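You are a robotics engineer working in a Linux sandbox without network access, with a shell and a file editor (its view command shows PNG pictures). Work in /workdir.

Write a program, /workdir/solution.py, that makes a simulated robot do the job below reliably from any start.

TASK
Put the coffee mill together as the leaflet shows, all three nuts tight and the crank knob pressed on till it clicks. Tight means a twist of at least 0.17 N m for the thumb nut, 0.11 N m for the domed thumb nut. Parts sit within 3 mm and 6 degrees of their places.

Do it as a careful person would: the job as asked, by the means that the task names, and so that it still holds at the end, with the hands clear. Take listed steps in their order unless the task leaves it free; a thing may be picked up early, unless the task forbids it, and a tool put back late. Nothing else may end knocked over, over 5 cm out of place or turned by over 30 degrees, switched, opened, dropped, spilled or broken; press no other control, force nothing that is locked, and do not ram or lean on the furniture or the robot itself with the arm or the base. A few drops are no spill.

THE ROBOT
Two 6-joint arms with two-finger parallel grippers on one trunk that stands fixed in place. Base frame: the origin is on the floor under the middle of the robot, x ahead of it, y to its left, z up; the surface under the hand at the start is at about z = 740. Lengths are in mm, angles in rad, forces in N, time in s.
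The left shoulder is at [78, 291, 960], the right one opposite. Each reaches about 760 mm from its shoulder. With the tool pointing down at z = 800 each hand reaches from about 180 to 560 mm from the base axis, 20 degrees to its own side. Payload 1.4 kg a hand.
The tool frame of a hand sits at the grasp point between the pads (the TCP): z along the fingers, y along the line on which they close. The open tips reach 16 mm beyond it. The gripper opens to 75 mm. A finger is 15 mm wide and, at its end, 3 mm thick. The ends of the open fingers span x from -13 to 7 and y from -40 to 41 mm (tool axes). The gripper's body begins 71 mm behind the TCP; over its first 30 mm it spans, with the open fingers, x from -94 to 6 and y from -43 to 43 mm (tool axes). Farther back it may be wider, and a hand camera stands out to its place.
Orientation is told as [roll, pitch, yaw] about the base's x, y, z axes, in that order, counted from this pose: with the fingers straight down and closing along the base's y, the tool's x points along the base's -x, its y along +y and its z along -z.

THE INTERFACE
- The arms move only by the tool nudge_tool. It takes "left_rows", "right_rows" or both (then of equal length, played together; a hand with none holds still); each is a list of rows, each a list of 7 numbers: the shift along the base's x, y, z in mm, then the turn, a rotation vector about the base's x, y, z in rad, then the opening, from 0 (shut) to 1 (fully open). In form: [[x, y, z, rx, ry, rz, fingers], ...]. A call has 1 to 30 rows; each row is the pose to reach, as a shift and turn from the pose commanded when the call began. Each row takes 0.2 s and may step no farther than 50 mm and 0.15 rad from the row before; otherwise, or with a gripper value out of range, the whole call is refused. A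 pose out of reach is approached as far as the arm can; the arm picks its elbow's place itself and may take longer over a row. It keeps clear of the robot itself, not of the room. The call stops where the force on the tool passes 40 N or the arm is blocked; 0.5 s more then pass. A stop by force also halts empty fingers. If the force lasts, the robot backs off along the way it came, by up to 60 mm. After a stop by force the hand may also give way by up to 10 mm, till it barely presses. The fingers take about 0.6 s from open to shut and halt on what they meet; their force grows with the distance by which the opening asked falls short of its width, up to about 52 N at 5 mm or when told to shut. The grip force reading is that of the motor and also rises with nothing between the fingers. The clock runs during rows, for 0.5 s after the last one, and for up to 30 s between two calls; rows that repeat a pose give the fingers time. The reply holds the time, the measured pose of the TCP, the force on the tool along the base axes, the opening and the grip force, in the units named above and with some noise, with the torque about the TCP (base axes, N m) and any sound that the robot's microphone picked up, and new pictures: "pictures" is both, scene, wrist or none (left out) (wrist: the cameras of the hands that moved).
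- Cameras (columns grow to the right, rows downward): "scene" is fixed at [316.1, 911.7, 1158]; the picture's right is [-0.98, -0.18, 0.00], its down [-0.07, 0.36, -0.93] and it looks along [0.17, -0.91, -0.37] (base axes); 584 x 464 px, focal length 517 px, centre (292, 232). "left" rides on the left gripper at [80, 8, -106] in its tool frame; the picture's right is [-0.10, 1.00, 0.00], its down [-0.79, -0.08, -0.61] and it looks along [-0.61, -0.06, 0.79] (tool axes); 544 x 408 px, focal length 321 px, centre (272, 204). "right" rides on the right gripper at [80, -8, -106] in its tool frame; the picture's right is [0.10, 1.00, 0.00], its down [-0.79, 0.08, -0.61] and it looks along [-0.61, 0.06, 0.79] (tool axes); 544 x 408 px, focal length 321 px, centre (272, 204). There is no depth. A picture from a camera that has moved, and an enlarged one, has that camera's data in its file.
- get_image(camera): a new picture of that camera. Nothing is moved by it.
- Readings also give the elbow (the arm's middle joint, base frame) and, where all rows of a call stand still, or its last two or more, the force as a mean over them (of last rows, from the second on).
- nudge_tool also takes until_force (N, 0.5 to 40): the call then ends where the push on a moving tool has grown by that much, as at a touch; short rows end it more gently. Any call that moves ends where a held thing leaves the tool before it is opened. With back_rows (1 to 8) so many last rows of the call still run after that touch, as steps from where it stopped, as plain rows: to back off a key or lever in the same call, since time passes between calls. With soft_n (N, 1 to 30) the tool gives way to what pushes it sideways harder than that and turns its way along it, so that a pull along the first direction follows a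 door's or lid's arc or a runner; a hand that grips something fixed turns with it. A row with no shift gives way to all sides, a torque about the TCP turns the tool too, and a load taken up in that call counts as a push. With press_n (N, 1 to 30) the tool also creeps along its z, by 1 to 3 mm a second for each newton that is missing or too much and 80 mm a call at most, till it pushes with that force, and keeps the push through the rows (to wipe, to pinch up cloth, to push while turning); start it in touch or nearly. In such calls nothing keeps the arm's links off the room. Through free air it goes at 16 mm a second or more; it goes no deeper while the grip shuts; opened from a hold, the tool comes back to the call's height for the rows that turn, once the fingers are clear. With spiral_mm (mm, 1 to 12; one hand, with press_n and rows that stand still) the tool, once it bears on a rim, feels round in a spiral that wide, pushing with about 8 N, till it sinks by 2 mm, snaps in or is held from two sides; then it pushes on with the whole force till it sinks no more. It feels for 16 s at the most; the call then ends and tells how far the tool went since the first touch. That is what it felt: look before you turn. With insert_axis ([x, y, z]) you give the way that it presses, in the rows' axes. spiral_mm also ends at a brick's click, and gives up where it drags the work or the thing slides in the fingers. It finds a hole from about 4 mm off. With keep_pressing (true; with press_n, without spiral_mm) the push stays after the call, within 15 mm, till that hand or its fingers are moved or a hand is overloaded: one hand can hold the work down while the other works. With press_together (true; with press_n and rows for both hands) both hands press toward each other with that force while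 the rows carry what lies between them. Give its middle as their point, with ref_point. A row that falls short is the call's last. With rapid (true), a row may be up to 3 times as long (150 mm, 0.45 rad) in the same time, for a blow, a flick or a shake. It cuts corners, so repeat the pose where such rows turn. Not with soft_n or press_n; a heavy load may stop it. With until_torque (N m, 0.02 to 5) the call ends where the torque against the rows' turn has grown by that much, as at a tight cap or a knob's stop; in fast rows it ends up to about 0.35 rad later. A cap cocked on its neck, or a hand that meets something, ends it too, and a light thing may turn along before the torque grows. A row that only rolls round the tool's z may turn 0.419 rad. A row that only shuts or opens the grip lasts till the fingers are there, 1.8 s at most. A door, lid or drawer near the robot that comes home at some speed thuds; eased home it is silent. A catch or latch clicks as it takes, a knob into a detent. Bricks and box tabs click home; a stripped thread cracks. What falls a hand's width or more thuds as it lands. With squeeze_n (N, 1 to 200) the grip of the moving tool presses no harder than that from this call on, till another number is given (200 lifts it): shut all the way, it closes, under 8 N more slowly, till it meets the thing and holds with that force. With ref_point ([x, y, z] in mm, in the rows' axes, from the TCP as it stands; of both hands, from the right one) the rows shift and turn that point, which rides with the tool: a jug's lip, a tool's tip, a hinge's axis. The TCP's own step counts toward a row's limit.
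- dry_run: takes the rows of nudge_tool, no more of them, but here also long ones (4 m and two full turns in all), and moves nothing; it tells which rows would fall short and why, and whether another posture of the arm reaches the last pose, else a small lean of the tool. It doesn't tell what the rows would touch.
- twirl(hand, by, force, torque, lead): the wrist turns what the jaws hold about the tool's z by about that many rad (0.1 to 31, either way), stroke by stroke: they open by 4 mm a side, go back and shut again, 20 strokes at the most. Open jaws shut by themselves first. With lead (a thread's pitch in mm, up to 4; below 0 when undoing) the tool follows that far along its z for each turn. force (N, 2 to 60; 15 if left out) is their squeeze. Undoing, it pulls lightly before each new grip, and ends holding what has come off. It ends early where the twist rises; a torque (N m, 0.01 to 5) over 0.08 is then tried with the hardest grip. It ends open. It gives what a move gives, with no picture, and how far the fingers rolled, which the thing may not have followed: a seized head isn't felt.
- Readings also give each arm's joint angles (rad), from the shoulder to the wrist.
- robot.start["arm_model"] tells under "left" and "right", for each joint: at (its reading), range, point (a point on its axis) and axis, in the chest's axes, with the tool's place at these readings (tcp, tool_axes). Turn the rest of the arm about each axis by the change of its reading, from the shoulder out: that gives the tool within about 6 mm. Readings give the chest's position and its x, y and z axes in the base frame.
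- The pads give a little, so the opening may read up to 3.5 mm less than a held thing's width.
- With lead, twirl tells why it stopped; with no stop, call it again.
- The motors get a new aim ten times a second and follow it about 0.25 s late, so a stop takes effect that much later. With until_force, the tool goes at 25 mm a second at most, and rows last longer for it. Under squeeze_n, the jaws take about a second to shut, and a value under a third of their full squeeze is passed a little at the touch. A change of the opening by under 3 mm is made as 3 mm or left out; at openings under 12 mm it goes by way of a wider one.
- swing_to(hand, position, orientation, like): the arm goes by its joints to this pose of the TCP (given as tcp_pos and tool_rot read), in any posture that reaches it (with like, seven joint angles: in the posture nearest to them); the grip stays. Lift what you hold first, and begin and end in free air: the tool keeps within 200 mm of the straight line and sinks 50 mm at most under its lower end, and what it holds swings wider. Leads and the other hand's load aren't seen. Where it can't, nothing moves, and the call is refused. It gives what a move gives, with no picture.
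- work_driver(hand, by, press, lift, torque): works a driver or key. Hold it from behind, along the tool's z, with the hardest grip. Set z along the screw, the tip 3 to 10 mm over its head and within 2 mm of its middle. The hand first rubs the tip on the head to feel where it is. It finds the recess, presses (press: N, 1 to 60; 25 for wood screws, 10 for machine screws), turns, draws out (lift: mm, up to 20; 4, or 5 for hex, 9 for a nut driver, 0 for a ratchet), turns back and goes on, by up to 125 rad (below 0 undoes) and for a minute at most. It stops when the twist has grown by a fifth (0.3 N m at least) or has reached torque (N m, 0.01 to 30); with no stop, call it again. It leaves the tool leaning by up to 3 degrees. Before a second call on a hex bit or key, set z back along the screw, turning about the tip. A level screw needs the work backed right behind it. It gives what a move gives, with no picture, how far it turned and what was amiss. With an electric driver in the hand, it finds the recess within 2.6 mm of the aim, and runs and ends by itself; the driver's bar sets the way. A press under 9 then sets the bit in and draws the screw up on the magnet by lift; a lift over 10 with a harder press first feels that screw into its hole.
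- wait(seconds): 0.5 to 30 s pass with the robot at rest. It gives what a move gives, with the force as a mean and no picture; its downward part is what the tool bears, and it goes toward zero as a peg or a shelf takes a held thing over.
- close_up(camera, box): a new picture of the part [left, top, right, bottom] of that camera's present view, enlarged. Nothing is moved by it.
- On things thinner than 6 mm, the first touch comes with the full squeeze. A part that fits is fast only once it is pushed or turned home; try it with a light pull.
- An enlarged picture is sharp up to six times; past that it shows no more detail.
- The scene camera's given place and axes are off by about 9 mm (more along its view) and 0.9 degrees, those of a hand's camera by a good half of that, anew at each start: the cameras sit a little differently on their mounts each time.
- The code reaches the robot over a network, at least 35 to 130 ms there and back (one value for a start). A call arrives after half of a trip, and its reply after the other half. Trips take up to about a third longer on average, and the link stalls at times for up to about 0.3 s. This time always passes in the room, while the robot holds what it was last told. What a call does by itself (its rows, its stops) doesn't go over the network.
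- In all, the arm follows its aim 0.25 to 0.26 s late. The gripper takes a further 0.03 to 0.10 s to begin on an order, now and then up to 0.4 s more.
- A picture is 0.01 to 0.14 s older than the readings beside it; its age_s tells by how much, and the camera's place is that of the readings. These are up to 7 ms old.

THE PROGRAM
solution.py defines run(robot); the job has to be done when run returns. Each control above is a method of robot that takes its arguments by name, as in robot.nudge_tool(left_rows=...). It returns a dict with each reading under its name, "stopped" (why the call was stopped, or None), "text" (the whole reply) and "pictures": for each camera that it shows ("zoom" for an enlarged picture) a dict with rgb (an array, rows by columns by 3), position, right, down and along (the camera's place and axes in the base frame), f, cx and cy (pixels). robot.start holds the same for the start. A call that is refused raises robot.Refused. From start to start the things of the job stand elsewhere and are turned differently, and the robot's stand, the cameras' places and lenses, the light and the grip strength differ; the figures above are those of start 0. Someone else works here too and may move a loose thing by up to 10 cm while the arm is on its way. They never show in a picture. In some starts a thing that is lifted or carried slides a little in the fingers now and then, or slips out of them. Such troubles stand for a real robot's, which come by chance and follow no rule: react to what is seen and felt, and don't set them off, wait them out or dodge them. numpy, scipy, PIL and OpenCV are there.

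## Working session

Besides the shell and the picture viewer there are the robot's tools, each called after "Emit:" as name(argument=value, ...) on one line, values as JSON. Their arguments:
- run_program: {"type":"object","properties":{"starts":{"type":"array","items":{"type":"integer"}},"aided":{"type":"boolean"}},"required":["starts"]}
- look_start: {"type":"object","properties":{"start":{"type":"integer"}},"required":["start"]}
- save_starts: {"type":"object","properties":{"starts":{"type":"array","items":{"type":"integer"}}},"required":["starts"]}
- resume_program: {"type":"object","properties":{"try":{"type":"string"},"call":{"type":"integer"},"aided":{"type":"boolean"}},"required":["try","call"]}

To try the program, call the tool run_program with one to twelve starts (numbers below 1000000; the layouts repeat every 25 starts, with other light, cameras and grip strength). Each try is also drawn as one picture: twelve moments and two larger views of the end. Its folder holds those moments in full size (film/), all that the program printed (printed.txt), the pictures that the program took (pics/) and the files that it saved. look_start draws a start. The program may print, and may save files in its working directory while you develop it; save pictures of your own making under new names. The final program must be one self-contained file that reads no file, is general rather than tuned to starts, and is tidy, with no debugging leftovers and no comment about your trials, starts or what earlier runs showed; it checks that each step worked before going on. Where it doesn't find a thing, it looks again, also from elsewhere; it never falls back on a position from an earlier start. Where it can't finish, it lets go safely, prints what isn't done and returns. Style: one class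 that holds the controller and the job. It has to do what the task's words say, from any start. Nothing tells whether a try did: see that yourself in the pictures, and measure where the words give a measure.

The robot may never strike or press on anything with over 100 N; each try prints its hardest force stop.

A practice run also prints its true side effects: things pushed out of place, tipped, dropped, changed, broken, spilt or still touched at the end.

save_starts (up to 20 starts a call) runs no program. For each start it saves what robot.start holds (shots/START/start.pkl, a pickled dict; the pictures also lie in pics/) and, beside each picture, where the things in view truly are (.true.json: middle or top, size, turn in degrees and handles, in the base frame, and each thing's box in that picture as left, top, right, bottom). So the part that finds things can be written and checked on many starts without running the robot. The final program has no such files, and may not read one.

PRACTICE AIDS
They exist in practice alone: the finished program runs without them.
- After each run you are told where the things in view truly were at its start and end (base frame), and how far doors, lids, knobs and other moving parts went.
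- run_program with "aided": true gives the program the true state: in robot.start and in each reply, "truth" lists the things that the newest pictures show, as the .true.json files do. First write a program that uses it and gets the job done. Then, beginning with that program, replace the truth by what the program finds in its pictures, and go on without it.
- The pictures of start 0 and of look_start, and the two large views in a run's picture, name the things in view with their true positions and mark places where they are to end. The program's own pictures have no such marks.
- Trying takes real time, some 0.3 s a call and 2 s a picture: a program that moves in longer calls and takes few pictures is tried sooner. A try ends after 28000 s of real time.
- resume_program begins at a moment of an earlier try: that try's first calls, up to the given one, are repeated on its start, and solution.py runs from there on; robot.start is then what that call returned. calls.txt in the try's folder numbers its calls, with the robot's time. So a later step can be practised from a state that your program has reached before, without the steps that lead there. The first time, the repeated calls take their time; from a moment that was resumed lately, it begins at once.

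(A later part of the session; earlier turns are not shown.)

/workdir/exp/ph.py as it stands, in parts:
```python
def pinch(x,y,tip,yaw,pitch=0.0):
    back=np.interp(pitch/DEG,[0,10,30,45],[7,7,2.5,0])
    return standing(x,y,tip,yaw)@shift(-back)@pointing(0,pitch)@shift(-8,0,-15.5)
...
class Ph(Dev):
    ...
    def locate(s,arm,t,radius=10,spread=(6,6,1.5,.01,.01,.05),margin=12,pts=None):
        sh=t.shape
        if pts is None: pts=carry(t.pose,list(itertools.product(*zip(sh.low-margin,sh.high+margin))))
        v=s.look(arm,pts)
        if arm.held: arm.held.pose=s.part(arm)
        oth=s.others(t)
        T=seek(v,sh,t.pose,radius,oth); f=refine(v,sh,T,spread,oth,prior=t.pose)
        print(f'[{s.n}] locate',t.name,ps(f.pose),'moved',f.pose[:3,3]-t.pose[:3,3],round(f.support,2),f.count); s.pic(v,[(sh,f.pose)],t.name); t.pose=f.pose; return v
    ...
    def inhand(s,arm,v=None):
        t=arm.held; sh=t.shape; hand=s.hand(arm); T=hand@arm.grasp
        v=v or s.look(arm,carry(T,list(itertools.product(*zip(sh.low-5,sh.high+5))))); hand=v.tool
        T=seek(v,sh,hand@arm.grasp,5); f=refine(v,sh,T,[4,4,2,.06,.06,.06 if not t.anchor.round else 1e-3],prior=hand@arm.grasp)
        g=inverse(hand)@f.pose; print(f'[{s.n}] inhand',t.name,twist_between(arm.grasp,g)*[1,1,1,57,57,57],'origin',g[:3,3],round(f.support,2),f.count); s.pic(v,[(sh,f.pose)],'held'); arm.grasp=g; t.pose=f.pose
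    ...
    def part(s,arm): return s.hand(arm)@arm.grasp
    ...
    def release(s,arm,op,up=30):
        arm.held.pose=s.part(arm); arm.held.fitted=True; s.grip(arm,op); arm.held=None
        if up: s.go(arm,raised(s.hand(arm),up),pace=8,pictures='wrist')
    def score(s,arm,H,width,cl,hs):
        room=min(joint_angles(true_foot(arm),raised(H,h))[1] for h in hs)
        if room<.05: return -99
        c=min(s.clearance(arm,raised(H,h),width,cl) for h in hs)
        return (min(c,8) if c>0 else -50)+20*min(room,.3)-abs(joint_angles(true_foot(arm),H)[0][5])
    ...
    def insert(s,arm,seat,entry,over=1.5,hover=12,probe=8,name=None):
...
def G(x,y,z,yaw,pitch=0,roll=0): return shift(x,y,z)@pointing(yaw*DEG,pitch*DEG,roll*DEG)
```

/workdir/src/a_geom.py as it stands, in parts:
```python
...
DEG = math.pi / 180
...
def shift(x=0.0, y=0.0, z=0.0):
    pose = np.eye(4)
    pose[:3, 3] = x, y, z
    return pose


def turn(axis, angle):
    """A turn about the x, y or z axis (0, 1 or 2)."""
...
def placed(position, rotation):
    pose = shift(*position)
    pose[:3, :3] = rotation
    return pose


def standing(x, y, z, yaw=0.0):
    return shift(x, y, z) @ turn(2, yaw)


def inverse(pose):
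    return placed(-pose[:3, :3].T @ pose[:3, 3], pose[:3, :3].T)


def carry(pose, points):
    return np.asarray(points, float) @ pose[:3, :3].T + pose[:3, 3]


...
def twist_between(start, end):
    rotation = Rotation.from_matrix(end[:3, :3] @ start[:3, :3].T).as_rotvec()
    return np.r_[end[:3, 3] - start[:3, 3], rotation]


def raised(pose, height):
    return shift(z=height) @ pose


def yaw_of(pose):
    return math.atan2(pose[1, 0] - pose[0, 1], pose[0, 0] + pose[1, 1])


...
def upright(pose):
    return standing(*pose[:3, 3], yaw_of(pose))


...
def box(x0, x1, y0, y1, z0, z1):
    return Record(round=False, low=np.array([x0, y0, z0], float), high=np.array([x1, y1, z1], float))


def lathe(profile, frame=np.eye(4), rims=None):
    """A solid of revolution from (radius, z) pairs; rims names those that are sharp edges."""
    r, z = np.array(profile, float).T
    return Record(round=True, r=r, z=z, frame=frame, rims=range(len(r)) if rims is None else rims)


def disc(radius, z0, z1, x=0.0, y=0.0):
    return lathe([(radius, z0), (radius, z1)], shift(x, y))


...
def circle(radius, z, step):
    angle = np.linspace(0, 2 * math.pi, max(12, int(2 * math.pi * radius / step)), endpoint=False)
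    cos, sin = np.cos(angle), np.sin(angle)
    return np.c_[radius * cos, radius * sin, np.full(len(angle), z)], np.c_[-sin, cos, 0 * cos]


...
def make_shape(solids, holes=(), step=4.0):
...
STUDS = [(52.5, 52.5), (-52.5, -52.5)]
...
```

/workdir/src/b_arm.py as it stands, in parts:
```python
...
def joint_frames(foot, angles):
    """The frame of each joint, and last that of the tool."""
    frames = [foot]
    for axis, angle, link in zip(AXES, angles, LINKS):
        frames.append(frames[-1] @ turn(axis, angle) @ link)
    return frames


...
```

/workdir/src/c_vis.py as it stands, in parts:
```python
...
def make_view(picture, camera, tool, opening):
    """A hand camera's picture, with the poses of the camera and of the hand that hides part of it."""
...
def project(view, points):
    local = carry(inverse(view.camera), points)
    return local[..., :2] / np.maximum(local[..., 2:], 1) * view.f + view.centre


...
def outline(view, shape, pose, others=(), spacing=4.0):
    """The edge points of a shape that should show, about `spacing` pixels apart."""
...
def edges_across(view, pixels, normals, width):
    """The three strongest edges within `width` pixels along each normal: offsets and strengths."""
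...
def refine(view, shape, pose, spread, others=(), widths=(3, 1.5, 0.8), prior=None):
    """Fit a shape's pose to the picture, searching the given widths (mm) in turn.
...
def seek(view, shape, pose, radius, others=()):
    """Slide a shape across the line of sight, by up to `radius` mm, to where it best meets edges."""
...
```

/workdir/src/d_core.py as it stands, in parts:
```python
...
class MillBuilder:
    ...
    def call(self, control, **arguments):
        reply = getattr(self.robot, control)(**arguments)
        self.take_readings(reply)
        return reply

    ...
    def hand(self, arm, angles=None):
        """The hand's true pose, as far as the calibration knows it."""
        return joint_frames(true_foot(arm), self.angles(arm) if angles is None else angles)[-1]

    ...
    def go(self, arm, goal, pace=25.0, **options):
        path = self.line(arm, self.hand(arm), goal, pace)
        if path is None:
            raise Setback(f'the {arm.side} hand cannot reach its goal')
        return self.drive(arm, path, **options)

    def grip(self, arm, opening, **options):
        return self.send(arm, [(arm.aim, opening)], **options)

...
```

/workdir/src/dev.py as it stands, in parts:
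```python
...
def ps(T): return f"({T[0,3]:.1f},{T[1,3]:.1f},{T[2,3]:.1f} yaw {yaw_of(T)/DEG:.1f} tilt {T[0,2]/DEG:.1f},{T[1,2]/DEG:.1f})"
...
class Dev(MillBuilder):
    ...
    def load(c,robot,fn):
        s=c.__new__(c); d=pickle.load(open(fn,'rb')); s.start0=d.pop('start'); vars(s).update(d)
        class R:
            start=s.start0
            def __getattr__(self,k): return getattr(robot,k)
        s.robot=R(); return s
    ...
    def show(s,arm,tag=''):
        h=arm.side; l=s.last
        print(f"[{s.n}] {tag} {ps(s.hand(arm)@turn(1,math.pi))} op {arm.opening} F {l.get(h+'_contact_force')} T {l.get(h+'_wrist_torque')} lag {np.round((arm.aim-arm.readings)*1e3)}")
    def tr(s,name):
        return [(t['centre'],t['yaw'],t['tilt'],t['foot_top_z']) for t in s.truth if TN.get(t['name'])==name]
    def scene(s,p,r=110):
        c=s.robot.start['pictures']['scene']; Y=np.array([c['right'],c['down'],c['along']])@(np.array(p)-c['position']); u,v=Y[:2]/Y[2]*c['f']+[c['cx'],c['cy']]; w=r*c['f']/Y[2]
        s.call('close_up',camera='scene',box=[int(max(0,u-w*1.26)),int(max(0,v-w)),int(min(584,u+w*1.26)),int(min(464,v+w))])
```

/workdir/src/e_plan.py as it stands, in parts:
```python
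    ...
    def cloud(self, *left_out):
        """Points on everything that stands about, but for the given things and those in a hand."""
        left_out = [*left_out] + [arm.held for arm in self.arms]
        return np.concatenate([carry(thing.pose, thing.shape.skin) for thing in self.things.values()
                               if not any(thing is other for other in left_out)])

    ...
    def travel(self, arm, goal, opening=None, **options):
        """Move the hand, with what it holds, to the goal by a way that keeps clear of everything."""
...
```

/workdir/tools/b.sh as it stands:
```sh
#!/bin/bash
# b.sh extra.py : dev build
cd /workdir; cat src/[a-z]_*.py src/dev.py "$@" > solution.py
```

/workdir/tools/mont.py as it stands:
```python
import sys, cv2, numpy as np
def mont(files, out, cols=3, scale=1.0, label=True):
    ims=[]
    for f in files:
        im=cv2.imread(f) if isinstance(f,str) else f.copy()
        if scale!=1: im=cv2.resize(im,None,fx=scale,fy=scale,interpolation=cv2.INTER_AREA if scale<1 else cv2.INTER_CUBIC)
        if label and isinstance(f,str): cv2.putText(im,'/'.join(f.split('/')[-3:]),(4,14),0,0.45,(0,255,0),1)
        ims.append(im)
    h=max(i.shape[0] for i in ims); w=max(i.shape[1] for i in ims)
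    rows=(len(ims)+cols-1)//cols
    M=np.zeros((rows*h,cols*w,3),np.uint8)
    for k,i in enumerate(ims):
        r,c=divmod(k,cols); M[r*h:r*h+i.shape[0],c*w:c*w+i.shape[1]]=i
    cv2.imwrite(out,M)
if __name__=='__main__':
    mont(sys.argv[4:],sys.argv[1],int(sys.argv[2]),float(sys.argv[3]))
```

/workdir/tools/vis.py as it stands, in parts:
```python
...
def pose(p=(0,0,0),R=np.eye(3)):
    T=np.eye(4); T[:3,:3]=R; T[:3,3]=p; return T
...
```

```bash
cd /workdir && r=runs/022_start15; sed -n '1,/CHECKPOINT spindle/p' $r/printed.txt | cut -c1-170 | head -60; python3 tools/mont.py viz/m1.png 3 0.8 $r/v078* $r/v083* $r/film/11* $r/v076* $r/v069* $r/v068*
```

```text
CHECKPOINT cal at call 6
plan ring (np.float64(8.907870228959695), 'left', 13, 255)
[8] locate ring (522.5,193.4,739.1 yaw 108.0 tilt -0.1,-0.3) moved [-7.52  4.44 -0.93] 0.85 510
   at grasp [ 0.82  0.22  2.87 -0.08 -0.45 -0.03]
[11] gripped (522.3,195.3,772.7 yaw -72.0 tilt -4.3,12.4) op 43.2 F [-0.8, -1.0, 4.3] T [0.09, 0.05, -0.03] lag [ 5. 18.  8. -8. -5.  8.]
[13] inhand ring [ 0.93  0.31 -0.26 -0.01  0.77  0.01] origin [ 6.88 -0.23 32.83] 0.91 651
[15] locate case (393.8,217.4,741.9 yaw -94.1 tilt -0.3,0.3) moved [-1.42  0.09  1.87] 0.92 211
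[16] inhand ring [ 0.21  0.04 -0.23 -0.1  -0.1   0.03] origin [ 7.09 -0.19 32.61] 0.98 650
   over (-0.3,-1.0,90.7 yaw -105.1 tilt 0.3,0.3)
[18] down (391.4,218.7,855.2 yaw -19.0 tilt -13.0,4.6) op 43.2 F [-0.5, -0.6, 2.3] T [0.05, 0.07, -0.04] lag [  5.   9.  13. -14.  -6.  11.]
   down (-0.3,-1.2,80.0 yaw -105.0 tilt 0.0,0.4)
[19] down (390.4,219.0,851.1 yaw -19.0 tilt -12.9,4.5) op 43.2 F [-0.2, 0.9, 2.4] T [0.01, 0.14, -0.07] lag [ -8.  11.  12. -17.  11.   9.]
   seated (-0.5,-2.2,75.8 yaw -105.0 tilt 0.0,0.5) [([402.0, 215.0, 830.0], 161.0, 1, [818.0, 843.0])] [([403.0, 215.0, 794.0], -95.0, 0, [740.0, 848.0])]
[([402.0, 215.0, 830.0], 161.0, 0, [818.0, 842.0])]
CHECKPOINT ring at call 21
plan spindle (np.float64(11.157697184288612), 'left', 35, 0)
[23] locate spindle (534.8,-1.0,747.2 yaw -67.3 tilt 0.0,0.2) moved [-1.77 -2.07 -0.83] 0.8 221
   at grasp [ 2.26  0.31  4.98 -0.31 -0.4  -0.06]
[26] gripped (533.1,0.5,854.1 yaw -22.1 tilt -30.9,12.5) op 9.0 F [-3.3, 3.8, 2.7] T [0.04, 0.12, -0.11] lag [ -8.  17.  16. -10.   7.   7.]
[28] inhand spindle [ 0.46 -0.11  0.69 -1.38  0.13 -2.52] origin [60.99 -0.88 88.91] 0.73 244
[30] locate case (394.3,219.1,741.2 yaw -94.1 tilt -0.1,-0.0) moved [ 0.53  1.69 -0.62] 0.85 100
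[31] inhand spindle [-0.4  -0.12  1.65 -0.97 -0.24 -1.43] origin [60.59 -1.   90.56] 0.63 247
[33] locate case (394.0,218.1,741.2 yaw -93.7 tilt -0.2,-0.2) moved [-0.29 -1.02 -0.02] 0.93 125
[34] inhand spindle [ 0.11 -0.19  0.04 -0.43  0.14 -0.81] origin [60.7  -1.19 90.6 ] 0.66 248
   over (-1.1,-0.8,80.3 yaw 0.3 tilt -0.0,0.5)
[36] down (396.4,214.5,928.1 yaw -55.2 tilt -20.8,28.3) op 9.0 F [0.2, 1.0, 7.9] T [0.18, 0.28, 0.09] lag [-7. 19. 30. -7. 26. -6.]
   down (8.5,8.0,78.1 yaw -0.8 tilt -1.7,-1.4)
[38] locate case (394.6,217.3,741.1 yaw -93.7 tilt -0.2,-0.2) moved [ 0.54 -0.79 -0.18] 0.89 101
[39] inhand spindle [ 0.59  0.54 -3.96  0.71 -1.2   1.35] origin [61.29 -0.65 86.64] 0.61 262
   over (3.9,4.5,81.8 yaw -0.6 tilt -0.7,-0.9)
[41] down (400.2,210.3,923.0 yaw -53.1 tilt -21.1,26.4) op 9.0 F [0.8, 0.8, 4.2] T [-0.02, 0.1, -0.03] lag [-2. 19. 23.  4. 30. -2.]
   down (6.7,8.2,75.8 yaw -0.2 tilt -1.1,-1.5)
[43] locate case (394.1,217.1,741.7 yaw -93.8 tilt -0.3,-0.2) moved [-0.42 -0.2   0.61] 0.95 97
[44] inhand spindle [-1.04  0.1   0.91 -0.18 -0.37 -0.12] origin [60.25 -0.55 87.55] 0.56 255
   over (4.5,6.1,81.6 yaw -0.1 tilt -0.8,-0.7)
[46] down (400.1,211.8,926.2 yaw -53.3 tilt -20.7,26.3) op 9.0 F [-0.1, -2.1, 7.6] T [0.16, 0.29, 0.09] lag [  7.  22.  30.  -9.  32. -12.]
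   down (5.5,9.1,78.3 yaw -0.2 tilt -1.1,-1.4)
[48] locate case (394.1,217.6,740.9 yaw -93.8 tilt -0.1,-0.1) moved [-0.08  0.48 -0.76] 0.88 102
[49] inhand spindle [ 1.37  0.18 -0.75 -0.65  0.97 -0.75] origin [61.62 -0.37 86.8 ] 0.62 252
   over (3.2,4.3,82.6 yaw -0.4 tilt -0.5,-0.9)
[51] down (398.2,214.0,926.8 yaw -54.6 tilt -20.5,27.2) op 9.0 F [0.1, -2.0, 7.2] T [0.13, 0.25, 0.08] lag [  9.  24.  34. -17.  29.  -6.]
   down (3.9,6.9,79.5 yaw -0.5 tilt -0.8,-1.4)
[53] locate case (393.8,217.6,741.6 yaw -93.9 tilt -0.2,-0.1) moved [-0.25  0.04  0.73] 0.88 107
[54] inhand spindle [ 0.65  0.21 -0.32 -1.02  0.49 -1.24] origin [62.27 -0.16 86.48] 0.55 251
   over (2.3,3.2,81.7 yaw -0.0 tilt -0.1,-0.9)
[56] down (396.7,212.8,926.9 yaw -56.5 tilt -19.9,28.2) op 9.0 F [-0.8, -2.0, 6.5] T [0.15, 0.22, 0.08] lag [  6.  26.  29. -15.  10.  -1.]
   down (5.3,6.3,78.7 yaw -0.6 tilt -0.8,-1.5)
[58] locate case (394.1,217.8,741.5 yaw -93.9 tilt -0.3,-0.2) moved [ 0.26  0.21 -0.09] 0.92 108
[59] inhand spindle [ 3.95 -0.98  0.75  0.38 -1.31 -0.81] origin [66.22 -1.14 87.23] 0.63 271
   over (-0.2,-1.4,78.9 yaw -0.2 tilt -0.2,0.0)
[61] down (397.4,211.1,927.1 yaw -56.4 tilt -19.5,26.3) op 9.0 F [1.6, 0.8, 7.1] T [0.13, 0.2, -0.01] lag [ -6.  24.  25. -17.  12.   2.]
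   down (1.4,2.9,76.1 yaw 0.2 tilt -0.3,-0.8)
[63] locate case (393.9,217.9,741.9 yaw -93.8 tilt -0.2,-0.1) moved [-0.15  0.04  0.37] 0.86 106
[64] inhand spindle [ 1.76 -0.26 -1.72  0.75  0.52  0.6 ] origin [67.98 -1.4  85.51] 0.66 282
   over (-0.6,-1.3,79.2 yaw 0.1 tilt 0.2,0.3)
[66] down (397.9,209.2,926.8 yaw -55.2 tilt -19.9,26.1) op 9.0 F [-0.8, 0.8, 5.9] T [0.16, 0.18, 0.03] lag [ -4.  24.  28. -29. -14.  -0.]
   down (2.1,1.6,75.9 yaw 0.2 tilt -0.1,-0.3)
[68] locate case (394.2,218.2,741.6 yaw -93.7 tilt -0.3,-0.1) moved [ 0.29  0.36 -0.35] 0.84 103
[69] inhand spindle [ 0.19  0.14  0.41 -0.11  0.2   0.14] origin [68.17 -1.26 85.92] 0.6 280
   over (0.2,0.7,80.2 yaw -0.1 tilt -0.1,0.1)
```

View /workdir/viz/m1.png

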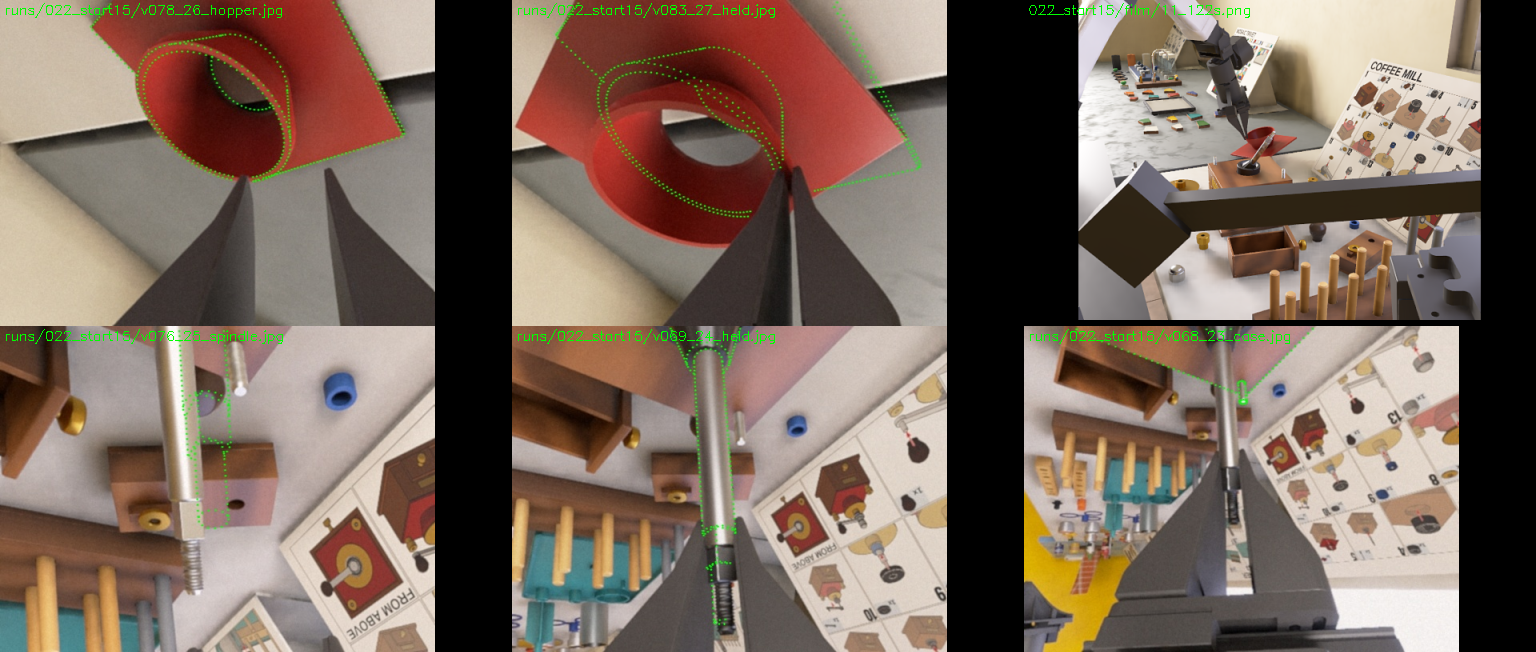

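```bash
cd /workdir && cat > exp/p7.py <<'E'
def run(robot):
    s=Ph.load(robot,'/workdir/runs/015_start11/ck_cal.pkl'); L,R=s.arms; T=s.things; t=T['hopper']
    for a in s.arms: a.doubt=np.full(6,.004**2)
    for tipz,pitch in((30,0),(22,0),(26,13)):
        def rp(az,f): return turn(2,az)@shift(0,33+(tipz-30)*.38,tipz)@turn(0,-20.8*DEG)@pinch(0,0,0,f,pitch*DEG)
        cl=s.cloud(t); G=max([rp(a*DEG,f) for a in range(0,360,15) for f in(0,math.pi)],key=lambda G:s.score(L,t.pose@G,24,cl,(0,45)))
        s.travel(L,t.pose@G@shift(z=-45),opening=24); s.locate(L,t); t.pose=upright(t.pose)
        s.go(L,t.pose@G@shift(z=-22),pace=6); s.go(L,t.pose@G,pace=3); print('   at grasp',twist_between(t.pose@G,s.hand(L))*[1,1,1,57,57,57]); s.locate(L,t,radius=4); t.pose=upright(t.pose)
        s.grip(L,0,squeeze_n=200); s.show(L,'gripped'); s.locate(L,t,radius=4,spread=(4,4,2,.1,.1,.05)); print(s.tr('hopper'))
        L.held=t; L.grasp=inverse(s.hand(L))@t.pose; H=s.hand(L)
        s.go(L,raised(H,30),pace=5); s.inhand(L); s.show(L); print(s.tr('hopper'),ps(s.part(L))); s.scene(t.pose[:3,3]+(0,0,30),90)
        s.call('wait',seconds=3); s.inhand(L); print(s.tr('hopper'))
        s.go(L,H,pace=4,touching=True); s.release(L,24,0); t.pose=standing(*t.pose[:2,3],740,yaw_of(t.pose)); s.go(L,s.hand(L)@shift(z=-40),pace=8)
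E
tools/b.sh exp/ph.py exp/p7.py
```

```text
(no output)
```

Emit:
resume_program(try="015_start11", call=10, aided=true)

```text
start 11: the program ran to its end; ended at 94 s after 45 calls; force stops 0; side effects: none; picture: runs/023_start11/film.png
truly, at the start (base frame, mm): coffee mill case middle [429.0, 78.0, 794.0], turned -91.0 degrees; mill drawer middle [263.0, 79.0, 763.0], turned -1.0 degrees; grinding ring middle [322.0, -50.0, 752.0], turned -121.0 degrees; spindle middle [491.0, -157.0, 813.0], turned -70.0 degrees; hopper middle [521.0, 248.0, 760.0], turned 73.0 degrees; hopper lid middle [364.0, 225.0, 751.0], turned -142.0 degrees; bush middle [556.0, 23.0, 745.0], turned -17.0 degrees; setting wheel middle [371.0, -189.0, 744.0], turned 132.0 degrees; crank middle [253.0, 250.0, 750.0], turned -72.0 degrees; washer middle [443.0, -175.0, 774.0], turned -70.0 degrees; thumb nut middle [524.0, -42.0, 752.0], turned 131.0 degrees; thumb nut middle [256.0, -38.0, 752.0], turned -168.0 degrees; domed thumb nut middle [552.0, 91.0, 751.0], turned 29.0 degrees; crank knob middle [577.0, -96.0, 757.0], turned 59.0 degrees; bamboo peg middle [315.0, -255.0, 790.0], turned -90.0 degrees; bamboo peg middle [357.0, -255.0, 790.0], turned -90.0 degrees
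truly, at the end (base frame, mm): coffee mill case middle [429.0, 78.0, 794.0], turned -91.0 degrees; mill drawer middle [263.0, 79.0, 763.0], turned -1.0 degrees; grinding ring middle [322.0, -50.0, 752.0], turned -121.0 degrees; spindle middle [491.0, -157.0, 813.0], turned -70.0 degrees; hopper middle [526.0, 224.0, 760.0], turned 85.0 degrees; hopper lid middle [364.0, 225.0, 751.0], turned -142.0 degrees; bush middle [556.0, 23.0, 745.0], turned -17.0 degrees; setting wheel middle [371.0, -189.0, 744.0], turned 132.0 degrees; crank middle [253.0, 250.0, 750.0], turned -72.0 degrees; washer middle [443.0, -175.0, 774.0], turned -70.0 degrees; thumb nut middle [524.0, -42.0, 752.0], turned 131.0 degrees; thumb nut middle [256.0, -38.0, 752.0], turned -168.0 degrees; domed thumb nut middle [552.0, 91.0, 751.0], turned 29.0 degrees; crank knob middle [577.0, -96.0, 757.0], turned 59.0 degrees; bamboo peg middle [315.0, -299.0, 790.0], turned -90.0 degrees; bamboo peg middle [357.0, -299.0, 790.0], turned -90.0 degrees
.3 tilt 0.1,0.3) moved [ 0.78 -0.78  0.18] 0.74 550
[([522.0, 247.0, 760.0], 74.0, 0, [740.0, 780.0])]
[19] inhand hopper [-2.75 -5.12  0.09  0.25 -1.46 -0.68] origin [ -1.14 -26.65  57.37] 0.28 564
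[19]  (501.4,273.8,805.6 yaw 28.4 tilt -8.5,18.0) op 3.6 F None T None lag [ -4. -42. -14.   8. -11.   6.]
[([517.0, 244.0, 790.0], 72.0, 19, [742.0, 837.0])] (522.8,234.3,761.0 yaw 74.4 tilt 0.5,0.1)
[22] inhand hopper [-2.31 -3.39  3.34  2.25 -1.84 -2.28] origin [ -3.45 -30.04  60.71] 0.36 555
[([518.0, 243.0, 791.0], 72.0, 19, [743.0, 839.0])]
[27] locate hopper (526.4,224.1,738.9 yaw 76.3 tilt -0.8,-0.6) moved [-1.99 -6.47 -1.08] 0.41 617
   at grasp [ 1.82  1.81  3.63 -0.18 -0.6  -0.15]
[30] locate hopper (524.7,224.3,738.7 yaw 74.0 tilt -1.0,0.7) moved [-1.64  0.12 -0.24] 0.51 586
[31] gripped (516.6,255.7,782.2 yaw 30.8 tilt -11.9,17.5) op 5.7 F [-6.2, -0.8, 3.2] T [0.14, 0.12, -0.05] lag [ -7.  16.   6. -10.  13.  12.]
[32] locate hopper (528.1,221.1,741.1 yaw 73.6 tilt -1.2,0.7) moved [ 3.42 -3.18  2.4 ] 0.26 524
[([537.0, 234.0, 766.0], 87.0, 4, [740.0, 792.0])]
[34] inhand hopper [-1.09 -5.51 -2.63 -0.18 -0.09 -0.09] origin [  8.4  -23.89  49.3 ] 0.21 586
[34]  (512.0,257.7,800.0 yaw 31.5 tilt -10.0,16.6) op 5.3 F None T None lag [ -4. -48.  -5.  -4.   0.   2.]
[([530.0, 236.0, 782.0], 87.0, 5, [755.0, 809.0])] (525.1,219.9,761.7 yaw 74.1 tilt 1.1,-0.3)
[37] inhand hopper [-4.18 -4.88 -3.17  1.69 -0.56 -1.33] origin [  4.22 -28.77  46.13] 0.24 582
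[([531.0, 235.0, 783.0], 87.0, 5, [756.0, 810.0])]
[42] locate hopper (533.4,227.1,741.6 yaw 75.7 tilt 0.3,0.3) moved [1.88 7.48 1.6 ] 0.6 486
   at grasp [ 2.26  0.28  5.66 -0.36 -0.83 -0.16]
[45] locate hopper (533.7,226.8,741.4 yaw 75.3 tilt 0.3,0.3) moved [ 0.31 -0.28 -0.17] 0.61 488
[46] gripped (533.1,264.9,788.5 yaw 3.4 tilt -13.8,19.7) op 4.4 F [-6.5, 0.7, 3.3] T [0.17, -0.13, 0.03] lag [ -7.  21. -15. -10.  13.  -1.]
[47] locate hopper (533.2,224.8,742.2 yaw 74.5 tilt 0.4,0.6) moved [-0.46 -2.02  0.8 ] 0.58 461
[([532.0, 233.0, 760.0], 86.0, 0, [740.0, 781.0])]
[49] inhand hopper [-3.84 -6.21 -1.83  1.77 -0.44  1.31] origin [ 10.62 -27.33  54.79] 0.25 507
[49]  (527.7,267.3,805.0 yaw 3.9 tilt -11.9,19.1) op 3.0 F None T None lag [ -7. -48. -10.   1.   2.   7.]
[([525.0, 232.0, 786.0], 85.0, 17, [747.0, 824.0])] (529.5,222.4,762.1 yaw 73.2 tilt 1.5,1.3)
[52] inhand hopper [-0.39 -1.96  0.55  0.09 -0.03 -0.11] origin [ 10.23 -29.28  55.34] 0.27 530
[([525.0, 232.0, 787.0], 85.0, 17, [748.0, 825.0])]
```

```bash
cd /workdir && r=$(ls -d runs/* | tail -1); cat $r/printed.txt | cut -c1-200; ls $r $r/pics
```

```text
[12] locate hopper (523.0,239.4,741.2 yaw 73.2 tilt 0.2,0.3) moved [ 0.8  -1.51  1.22] 0.76 627
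   at grasp [-0.52  0.49  1.21  0.06 -0.32  0.04]
[15] locate hopper (523.2,239.4,741.1 yaw 73.0 tilt 0.2,0.3) moved [ 0.26 -0.03 -0.07] 0.75 591
[16] gripped (505.4,274.3,786.6 yaw 28.2 tilt -10.0,17.8) op 5.9 F [0.2, 1.7, 4.6] T [0.21, 0.19, -0.04] lag [-7. 19.  3. -2. -8.  5.]
[17] locate hopper (524.0,238.6,741.3 yaw 73.3 tilt 0.1,0.3) moved [ 0.78 -0.78  0.18] 0.74 550
[([522.0, 247.0, 760.0], 74.0, 0, [740.0, 780.0])]
[19] inhand hopper [-2.75 -5.12  0.09  0.25 -1.46 -0.68] origin [ -1.14 -26.65  57.37] 0.28 564
[19]  (501.4,273.8,805.6 yaw 28.4 tilt -8.5,18.0) op 3.6 F None T None lag [ -4. -42. -14.   8. -11.   6.]
[([517.0, 244.0, 790.0], 72.0, 19, [742.0, 837.0])] (522.8,234.3,761.0 yaw 74.4 tilt 0.5,0.1)
[22] inhand hopper [-2.31 -3.39  3.34  2.25 -1.84 -2.28] origin [ -3.45 -30.04  60.71] 0.36 555
[([518.0, 243.0, 791.0], 72.0, 19, [743.0, 839.0])]
[27] locate hopper (526.4,224.1,738.9 yaw 76.3 tilt -0.8,-0.6) moved [-1.99 -6.47 -1.08] 0.41 617
   at grasp [ 1.82  1.81  3.63 -0.18 -0.6  -0.15]
[30] locate hopper (524.7,224.3,738.7 yaw 74.0 tilt -1.0,0.7) moved [-1.64  0.12 -0.24] 0.51 586
[31] gripped (516.6,255.7,782.2 yaw 30.8 tilt -11.9,17.5) op 5.7 F [-6.2, -0.8, 3.2] T [0.14, 0.12, -0.05] lag [ -7.  16.   6. -10.  13.  12.]
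[32] locate hopper (528.1,221.1,741.1 yaw 73.6 tilt -1.2,0.7) moved [ 3.42 -3.18  2.4 ] 0.26 524
[([537.0, 234.0, 766.0], 87.0, 4, [740.0, 792.0])]
[34] inhand hopper [-1.09 -5.51 -2.63 -0.18 -0.09 -0.09] origin [  8.4  -23.89  49.3 ] 0.21 586
[34]  (512.0,257.7,800.0 yaw 31.5 tilt -10.0,16.6) op 5.3 F None T None lag [ -4. -48.  -5.  -4.   0.   2.]
[([530.0, 236.0, 782.0], 87.0, 5, [755.0, 809.0])] (525.1,219.9,761.7 yaw 74.1 tilt 1.1,-0.3)
[37] inhand hopper [-4.18 -4.88 -3.17  1.69 -0.56 -1.33] origin [  4.22 -28.77  46.13] 0.24 582
[([531.0, 235.0, 783.0], 87.0, 5, [756.0, 810.0])]
[42] locate hopper (533.4,227.1,741.6 yaw 75.7 tilt 0.3,0.3) moved [1.88 7.48 1.6 ] 0.6 486
   at grasp [ 2.26  0.28  5.66 -0.36 -0.83 -0.16]
[45] locate hopper (533.7,226.8,741.4 yaw 75.3 tilt 0.3,0.3) moved [ 0.31 -0.28 -0.17] 0.61 488
[46] gripped (533.1,264.9,788.5 yaw 3.4 tilt -13.8,19.7) op 4.4 F [-6.5, 0.7, 3.3] T [0.17, -0.13, 0.03] lag [ -7.  21. -15. -10.  13.  -1.]
[47] locate hopper (533.2,224.8,742.2 yaw 74.5 tilt 0.4,0.6) moved [-0.46 -2.02  0.8 ] 0.58 461
[([532.0, 233.0, 760.0], 86.0, 0, [740.0, 781.0])]
[49] inhand hopper [-3.84 -6.21 -1.83  1.77 -0.44  1.31] origin [ 10.62 -27.33  54.79] 0.25 507
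[49]  (527.7,267.3,805.0 yaw 3.9 tilt -11.9,19.1) op 3.0 F None T None lag [ -7. -48. -10.   1.   2.   7.]
[([525.0, 232.0, 786.0], 85.0, 17, [747.0, 824.0])] (529.5,222.4,762.1 yaw 73.2 tilt 1.5,1.3)
[52] inhand hopper [-0.39 -1.96  0.55  0.09 -0.03 -0.11] origin [ 10.23 -29.28  55.34] 0.27 530
[([525.0, 232.0, 787.0], 85.0, 17, [748.0, 825.0])]
runs/023_start11:
calls.txt
film
film.png
pics
printed.txt
solution.py
v012_08_hopper.jpg
v015_09_hopper.jpg
v017_10_hopper.jpg
v019_11_held.jpg
v022_12_held.jpg
v027_13_hopper.jpg
v030_14_hopper.jpg
v032_15_hopper.jpg
v034_16_held.jpg
v037_17_held.jpg
v042_18_hopper.jpg
v045_19_hopper.jpg
v047_20_hopper.jpg
v049_21_held.jpg
v052_22_held.jpg

runs/023_start11/pics:
019_zoom.json
019_zoom.png
022_zoom.json
022_zoom.png
025_zoom.json
025_zoom.png
027_zoom.json
027_zoom.png
028_zoom.json
028_zoom.png
031_zoom.json
031_zoom.png
037_zoom.json
037_zoom.png
041_zoom.json
041_zoom.png
043_zoom.json
043_zoom.png
045_zoom.json
045_zoom.png
046_zoom.json
046_zoom.png
049_zoom.json
049_zoom.png
055_zoom.json
055_zoom.png
059_zoom.json
059_zoom.png
061_zoom.json
061_zoom.png
063_zoom.json
063_zoom.png
064_zoom.json
064_zoom.png
067_zoom.json
067_zoom.png
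```

```bash
cd /workdir && r=runs/023_start11; python3 tools/mont.py viz/m1.png 3 0.85 $r/v015* $r/v017* $r/v019* $r/pics/028_zoom.png $r/pics/046_zoom.png $r/pics/064_zoom.png $r/v032* $r/v034* $r/v049*
```

```text
(no output)
```

View /workdir/viz/m1.png

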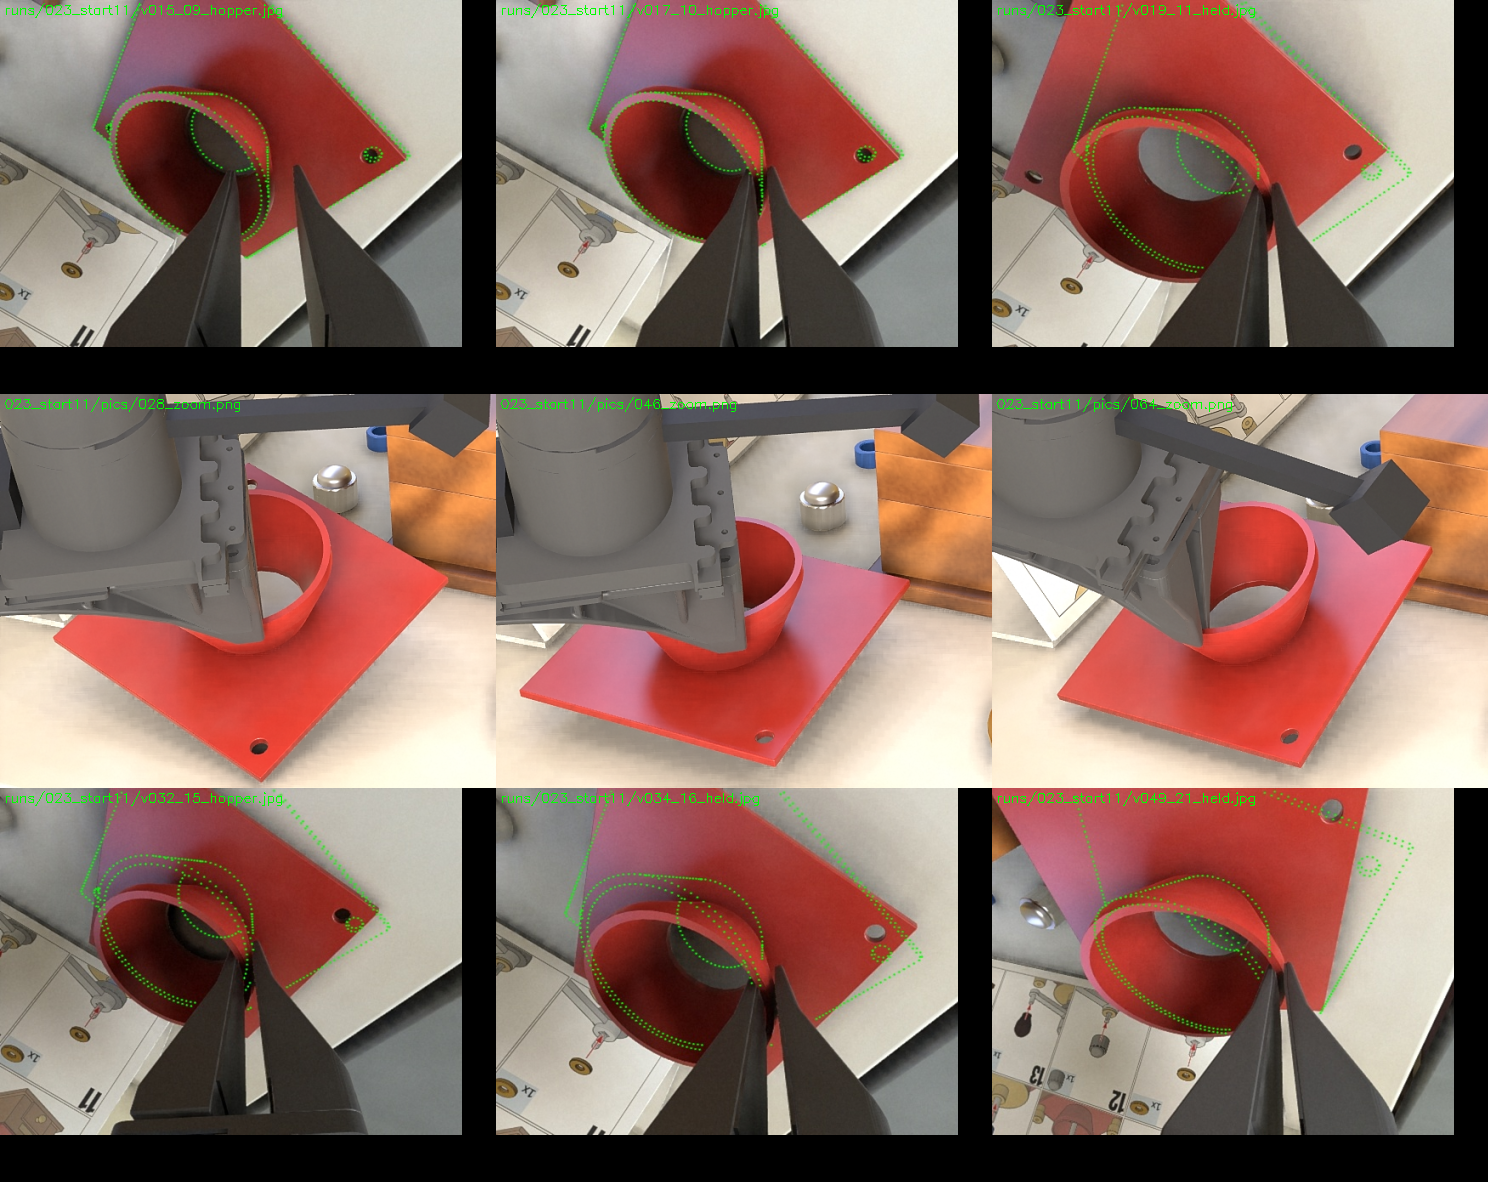

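```bash
cd /workdir && cat > tools/off.py <<'E'
"""offline helpers"""
import json,glob,pickle,sys
exec(open('/workdir/src/a_geom.py').read()+open('/workdir/src/b_arm.py').read()+open('/workdir/src/c_vis.py').read())
np.set_printoptions(precision=2,suppress=True,linewidth=190)
def ps(T): return f"({T[0,3]:.1f},{T[1,3]:.1f},{T[2,3]:.1f} yaw {yaw_of(T)/DEG:.1f} tilt {T[0,2]/DEG:.1f},{T[1,2]/DEG:.1f})"
def mount(sign):
    along = np.array([-0.6092, -0.06 * sign, 0.7908]); right = np.array([-0.098 * sign, 0.9952, 0])
    return placed((80,8*sign,-106),Rotation.from_matrix(np.c_[right, np.cross(along, right), along]).as_matrix())
def load(f,sign=1,opening=75):
    j=json.load(open(f[:-4]+'.json')); j['rgb']=cv2.imread(f)[...,::-1]
    cam=placed(j['position'],Rotation.from_matrix(np.array([j[k] for k in('right','down','along')]).T).as_matrix())
    return make_view(j,cam,cam@inverse(mount(sign)) if sign else shift(z=5000),opening)
def drawn(view,items,scale=1):
    im=cv2.resize(view.rgb[...,::-1],None,fx=scale,fy=scale,interpolation=cv2.INTER_CUBIC).copy()
    for k,(sh,T) in enumerate(items):
        for p in outline(view,sh,T,items[:k]+items[k+1:],8/scale).pixels*scale: cv2.circle(im,(int(p[0]*16-8),int(p[1]*16-8)),10,(0,255,0),-1,cv2.LINE_AA,4)
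    return im
from mont import mont
E
cat > old/hop.py <<'E'
import sys; sys.path.insert(0,'tools')
from off import *
from scipy.optimize import minimize
def hop(rs,t=3.1):
    zs=[3.5,12,21,30,40.2]
    return make_shape([box(-63,63,-63,63,.2,3.5),lathe(list(zip(rs,zs)),rims=[0,4])],[lathe([(20.3,.2)]+[(r-t,z) for r,z in zip(rs[1:],zs[1:])],rims=[0,4])]+[disc(3.6,.2,3.5,*s) for s in STUDS])
V=[(load('runs/023_start11/pics/019_zoom.png',1,24),standing(521,248,740,73*DEG)),(load('runs/023_start11/pics/022_zoom.png',1,24),standing(521,248,740,73*DEG)),(load('runs/023_start11/pics/055_zoom.png',1,24),standing(532,233,740,86*DEG))]
for f in sorted(glob.glob('runs/022_start15/pics/*zoom.png'))[-2:-1]: V.append((load(f,1,28),standing(543,479,740,-166*DEG)))
rs=np.array([24.2,29,33,36,38.4]); sh=hop(rs); P=[]
for v,T in V:
    T=seek(v,sh,T,25); f=refine(v,sh,T,[20,20,20,.1,.1,.1],(),(8,5,3,1.5,.8)); P.append(f.pose); print(ps(f.pose),f.support)
# silhouette residual vs height
for (v,_),T in zip(V,P):
    e=outline(v,sh,T); loc=carry(inverse(T),e.points); m=(loc[:,2]>4.5)&(loc[:,2]<39)
    off,st=edges_across(v,e.pixels[m],e.normals[m],10); out=np.c_[loc[m,:2]/np.hypot(*loc[m,:2].T)[:,None],np.zeros(m.sum())]@T[:3,:3].T
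    k=((project(v,e.points[m]+out*.1)-e.pixels[m])*e.normals[m]).sum(1)*10
    print([(round(z),round(float(np.hypot(*p[:2])+o/kk),1),round(float(s))) for z,p,o,kk,s in zip(loc[m,2],loc[m],off[:,0],k,st[:,0])][::2])
mont([drawn(v,[(sh,T)],1.3) for (v,_),T in zip(V,P)],'viz/m1.png',2)
E
python3 old/hop.py; cat > old/an6.py <<'E'
import sys; sys.path.insert(0,'tools')
from off import *
for f in sorted(glob.glob('runs/020*/log.pkl')):
    log=pickle.load(open(f,'rb')); lag=np.array([l['aim']-l['q'] for l in log])*1e3; q=np.array([l['q'] for l in log]); dq=np.r_[np.zeros((1,6)),np.diff(q,axis=0)]
    still=np.array([l['tag']!='far' for l in log]); reach=np.array([np.hypot(*(joint_frames(l['foot'],l['q'])[4][:2,3]-l['foot'][:2,3])) for l in log])
    for j in(1,2,3):
        m=still&(np.abs(dq[:,j])>.004)
        print(j+1,[(int(a),round(float(lag[m&(reach>a)&(reach<a+50),j].mean()),1),int((m&(reach>a)&(reach<a+50)).sum())) for a in range(200,500,50) if (m&(reach>a)&(reach<a+50)).any()])
E
python3 old/an6.py
```

```text
(512.3,243.8,744.2 yaw 72.2 tilt 1.1,0.4) 0.722495894909688
(513.8,244.4,743.7 yaw 72.1 tilt 1.3,0.2) 0.7064846416382252
(521.9,234.4,742.6 yaw 85.6 tilt 1.6,0.5) 0.8156312625250501
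(544.2,476.1,753.7 yaw -167.5 tilt -2.9,-2.7) 0.755834829443447
[(13, 30.2, 33), (16, 31.5, 35), (19, 32.9, 34), (13, 29.7, 27), (16, 31.0, 25), (19, 32.4, 24), (22, 34.9, 33), (25, 36.1, 36), (28, 37.3, 32), (22, 30.8, 24), (25, 32.2, 28), (28, 33.5, 31), (31, 33.1, 25), (34, 34.4, 31), (38, 35.5, 33), (33, 36.3, 37), (36, 37.3, 34)]
[(6, 27.1, 21), (8, 28.7, 21), (11, 30.1, 20), (7, 27.5, 13), (10, 29.0, 15), (13, 30.2, 23), (16, 31.6, 23), (19, 32.8, 21), (13, 29.7, 24), (16, 31.0, 22), (19, 32.3, 21), (22, 29.9, 10), (25, 31.8, 8), (28, 35.6, 9), (22, 29.6, 28), (25, 31.4, 32), (28, 32.9, 35), (31, 36.3, 26), (34, 37.5, 30), (38, 38.6, 41), (33, 36.0, 38), (36, 37.2, 35)]
[(6, 27.2, 27), (9, 29.0, 33), (6, 26.7, 18), (9, 28.4, 20), (13, 30.0, 32), (17, 31.6, 32), (20, 33.2, 34), (15, 30.3, 22), (18, 31.9, 20), (22, 34.3, 31), (26, 35.9, 32), (29, 37.5, 29), (24, 30.6, 28), (27, 36.1, 28), (31, 32.4, 45), (35, 34.1, 42), (31, 35.5, 37), (35, 33.7, 46)]
[(6, 27.3, 11), (8, 28.9, 14), (11, 30.3, 16), (7, 27.5, 14), (10, 29.0, 18), (13, 30.4, 13), (16, 31.8, 12), (19, 33.2, 9), (13, 29.7, 14), (16, 31.0, 12), (19, 32.3, 13), (22, 34.8, 9), (26, 36.3, 8), (29, 37.9, 8), (24, 34.3, 6), (27, 32.5, 19), (31, 32.7, 24), (34, 34.3, 25), (38, 35.4, 26), (33, 35.9, 19), (36, 37.1, 17)]
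2 [(200, 7.8, 4), (250, 9.8, 14), (300, 13.3, 12), (350, 15.4, 15), (400, 11.2, 7)]
3 [(200, 13.2, 4), (250, 14.0, 14), (300, 11.8, 14), (350, 14.4, 20), (400, 12.0, 18), (450, 16.9, 2)]
4 [(200, -11.9, 4), (250, -12.7, 14), (300, -12.8, 14), (350, -14.4, 20), (400, -12.8, 18), (450, -12.0, 2)]
2 [(200, 6.9, 4), (250, 12.2, 14), (300, 13.1, 14), (350, 16.7, 17), (400, 18.2, 5), (450, 16.5, 1)]
3 [(200, 13.7, 4), (250, 11.6, 14), (300, 13.6, 14), (350, 11.7, 20), (400, 12.1, 18), (450, 14.8, 2)]
4 [(200, -6.9, 4), (250, -8.2, 14), (300, -9.2, 14), (350, -7.4, 20), (400, -7.8, 18), (450, -7.7, 2)]
```

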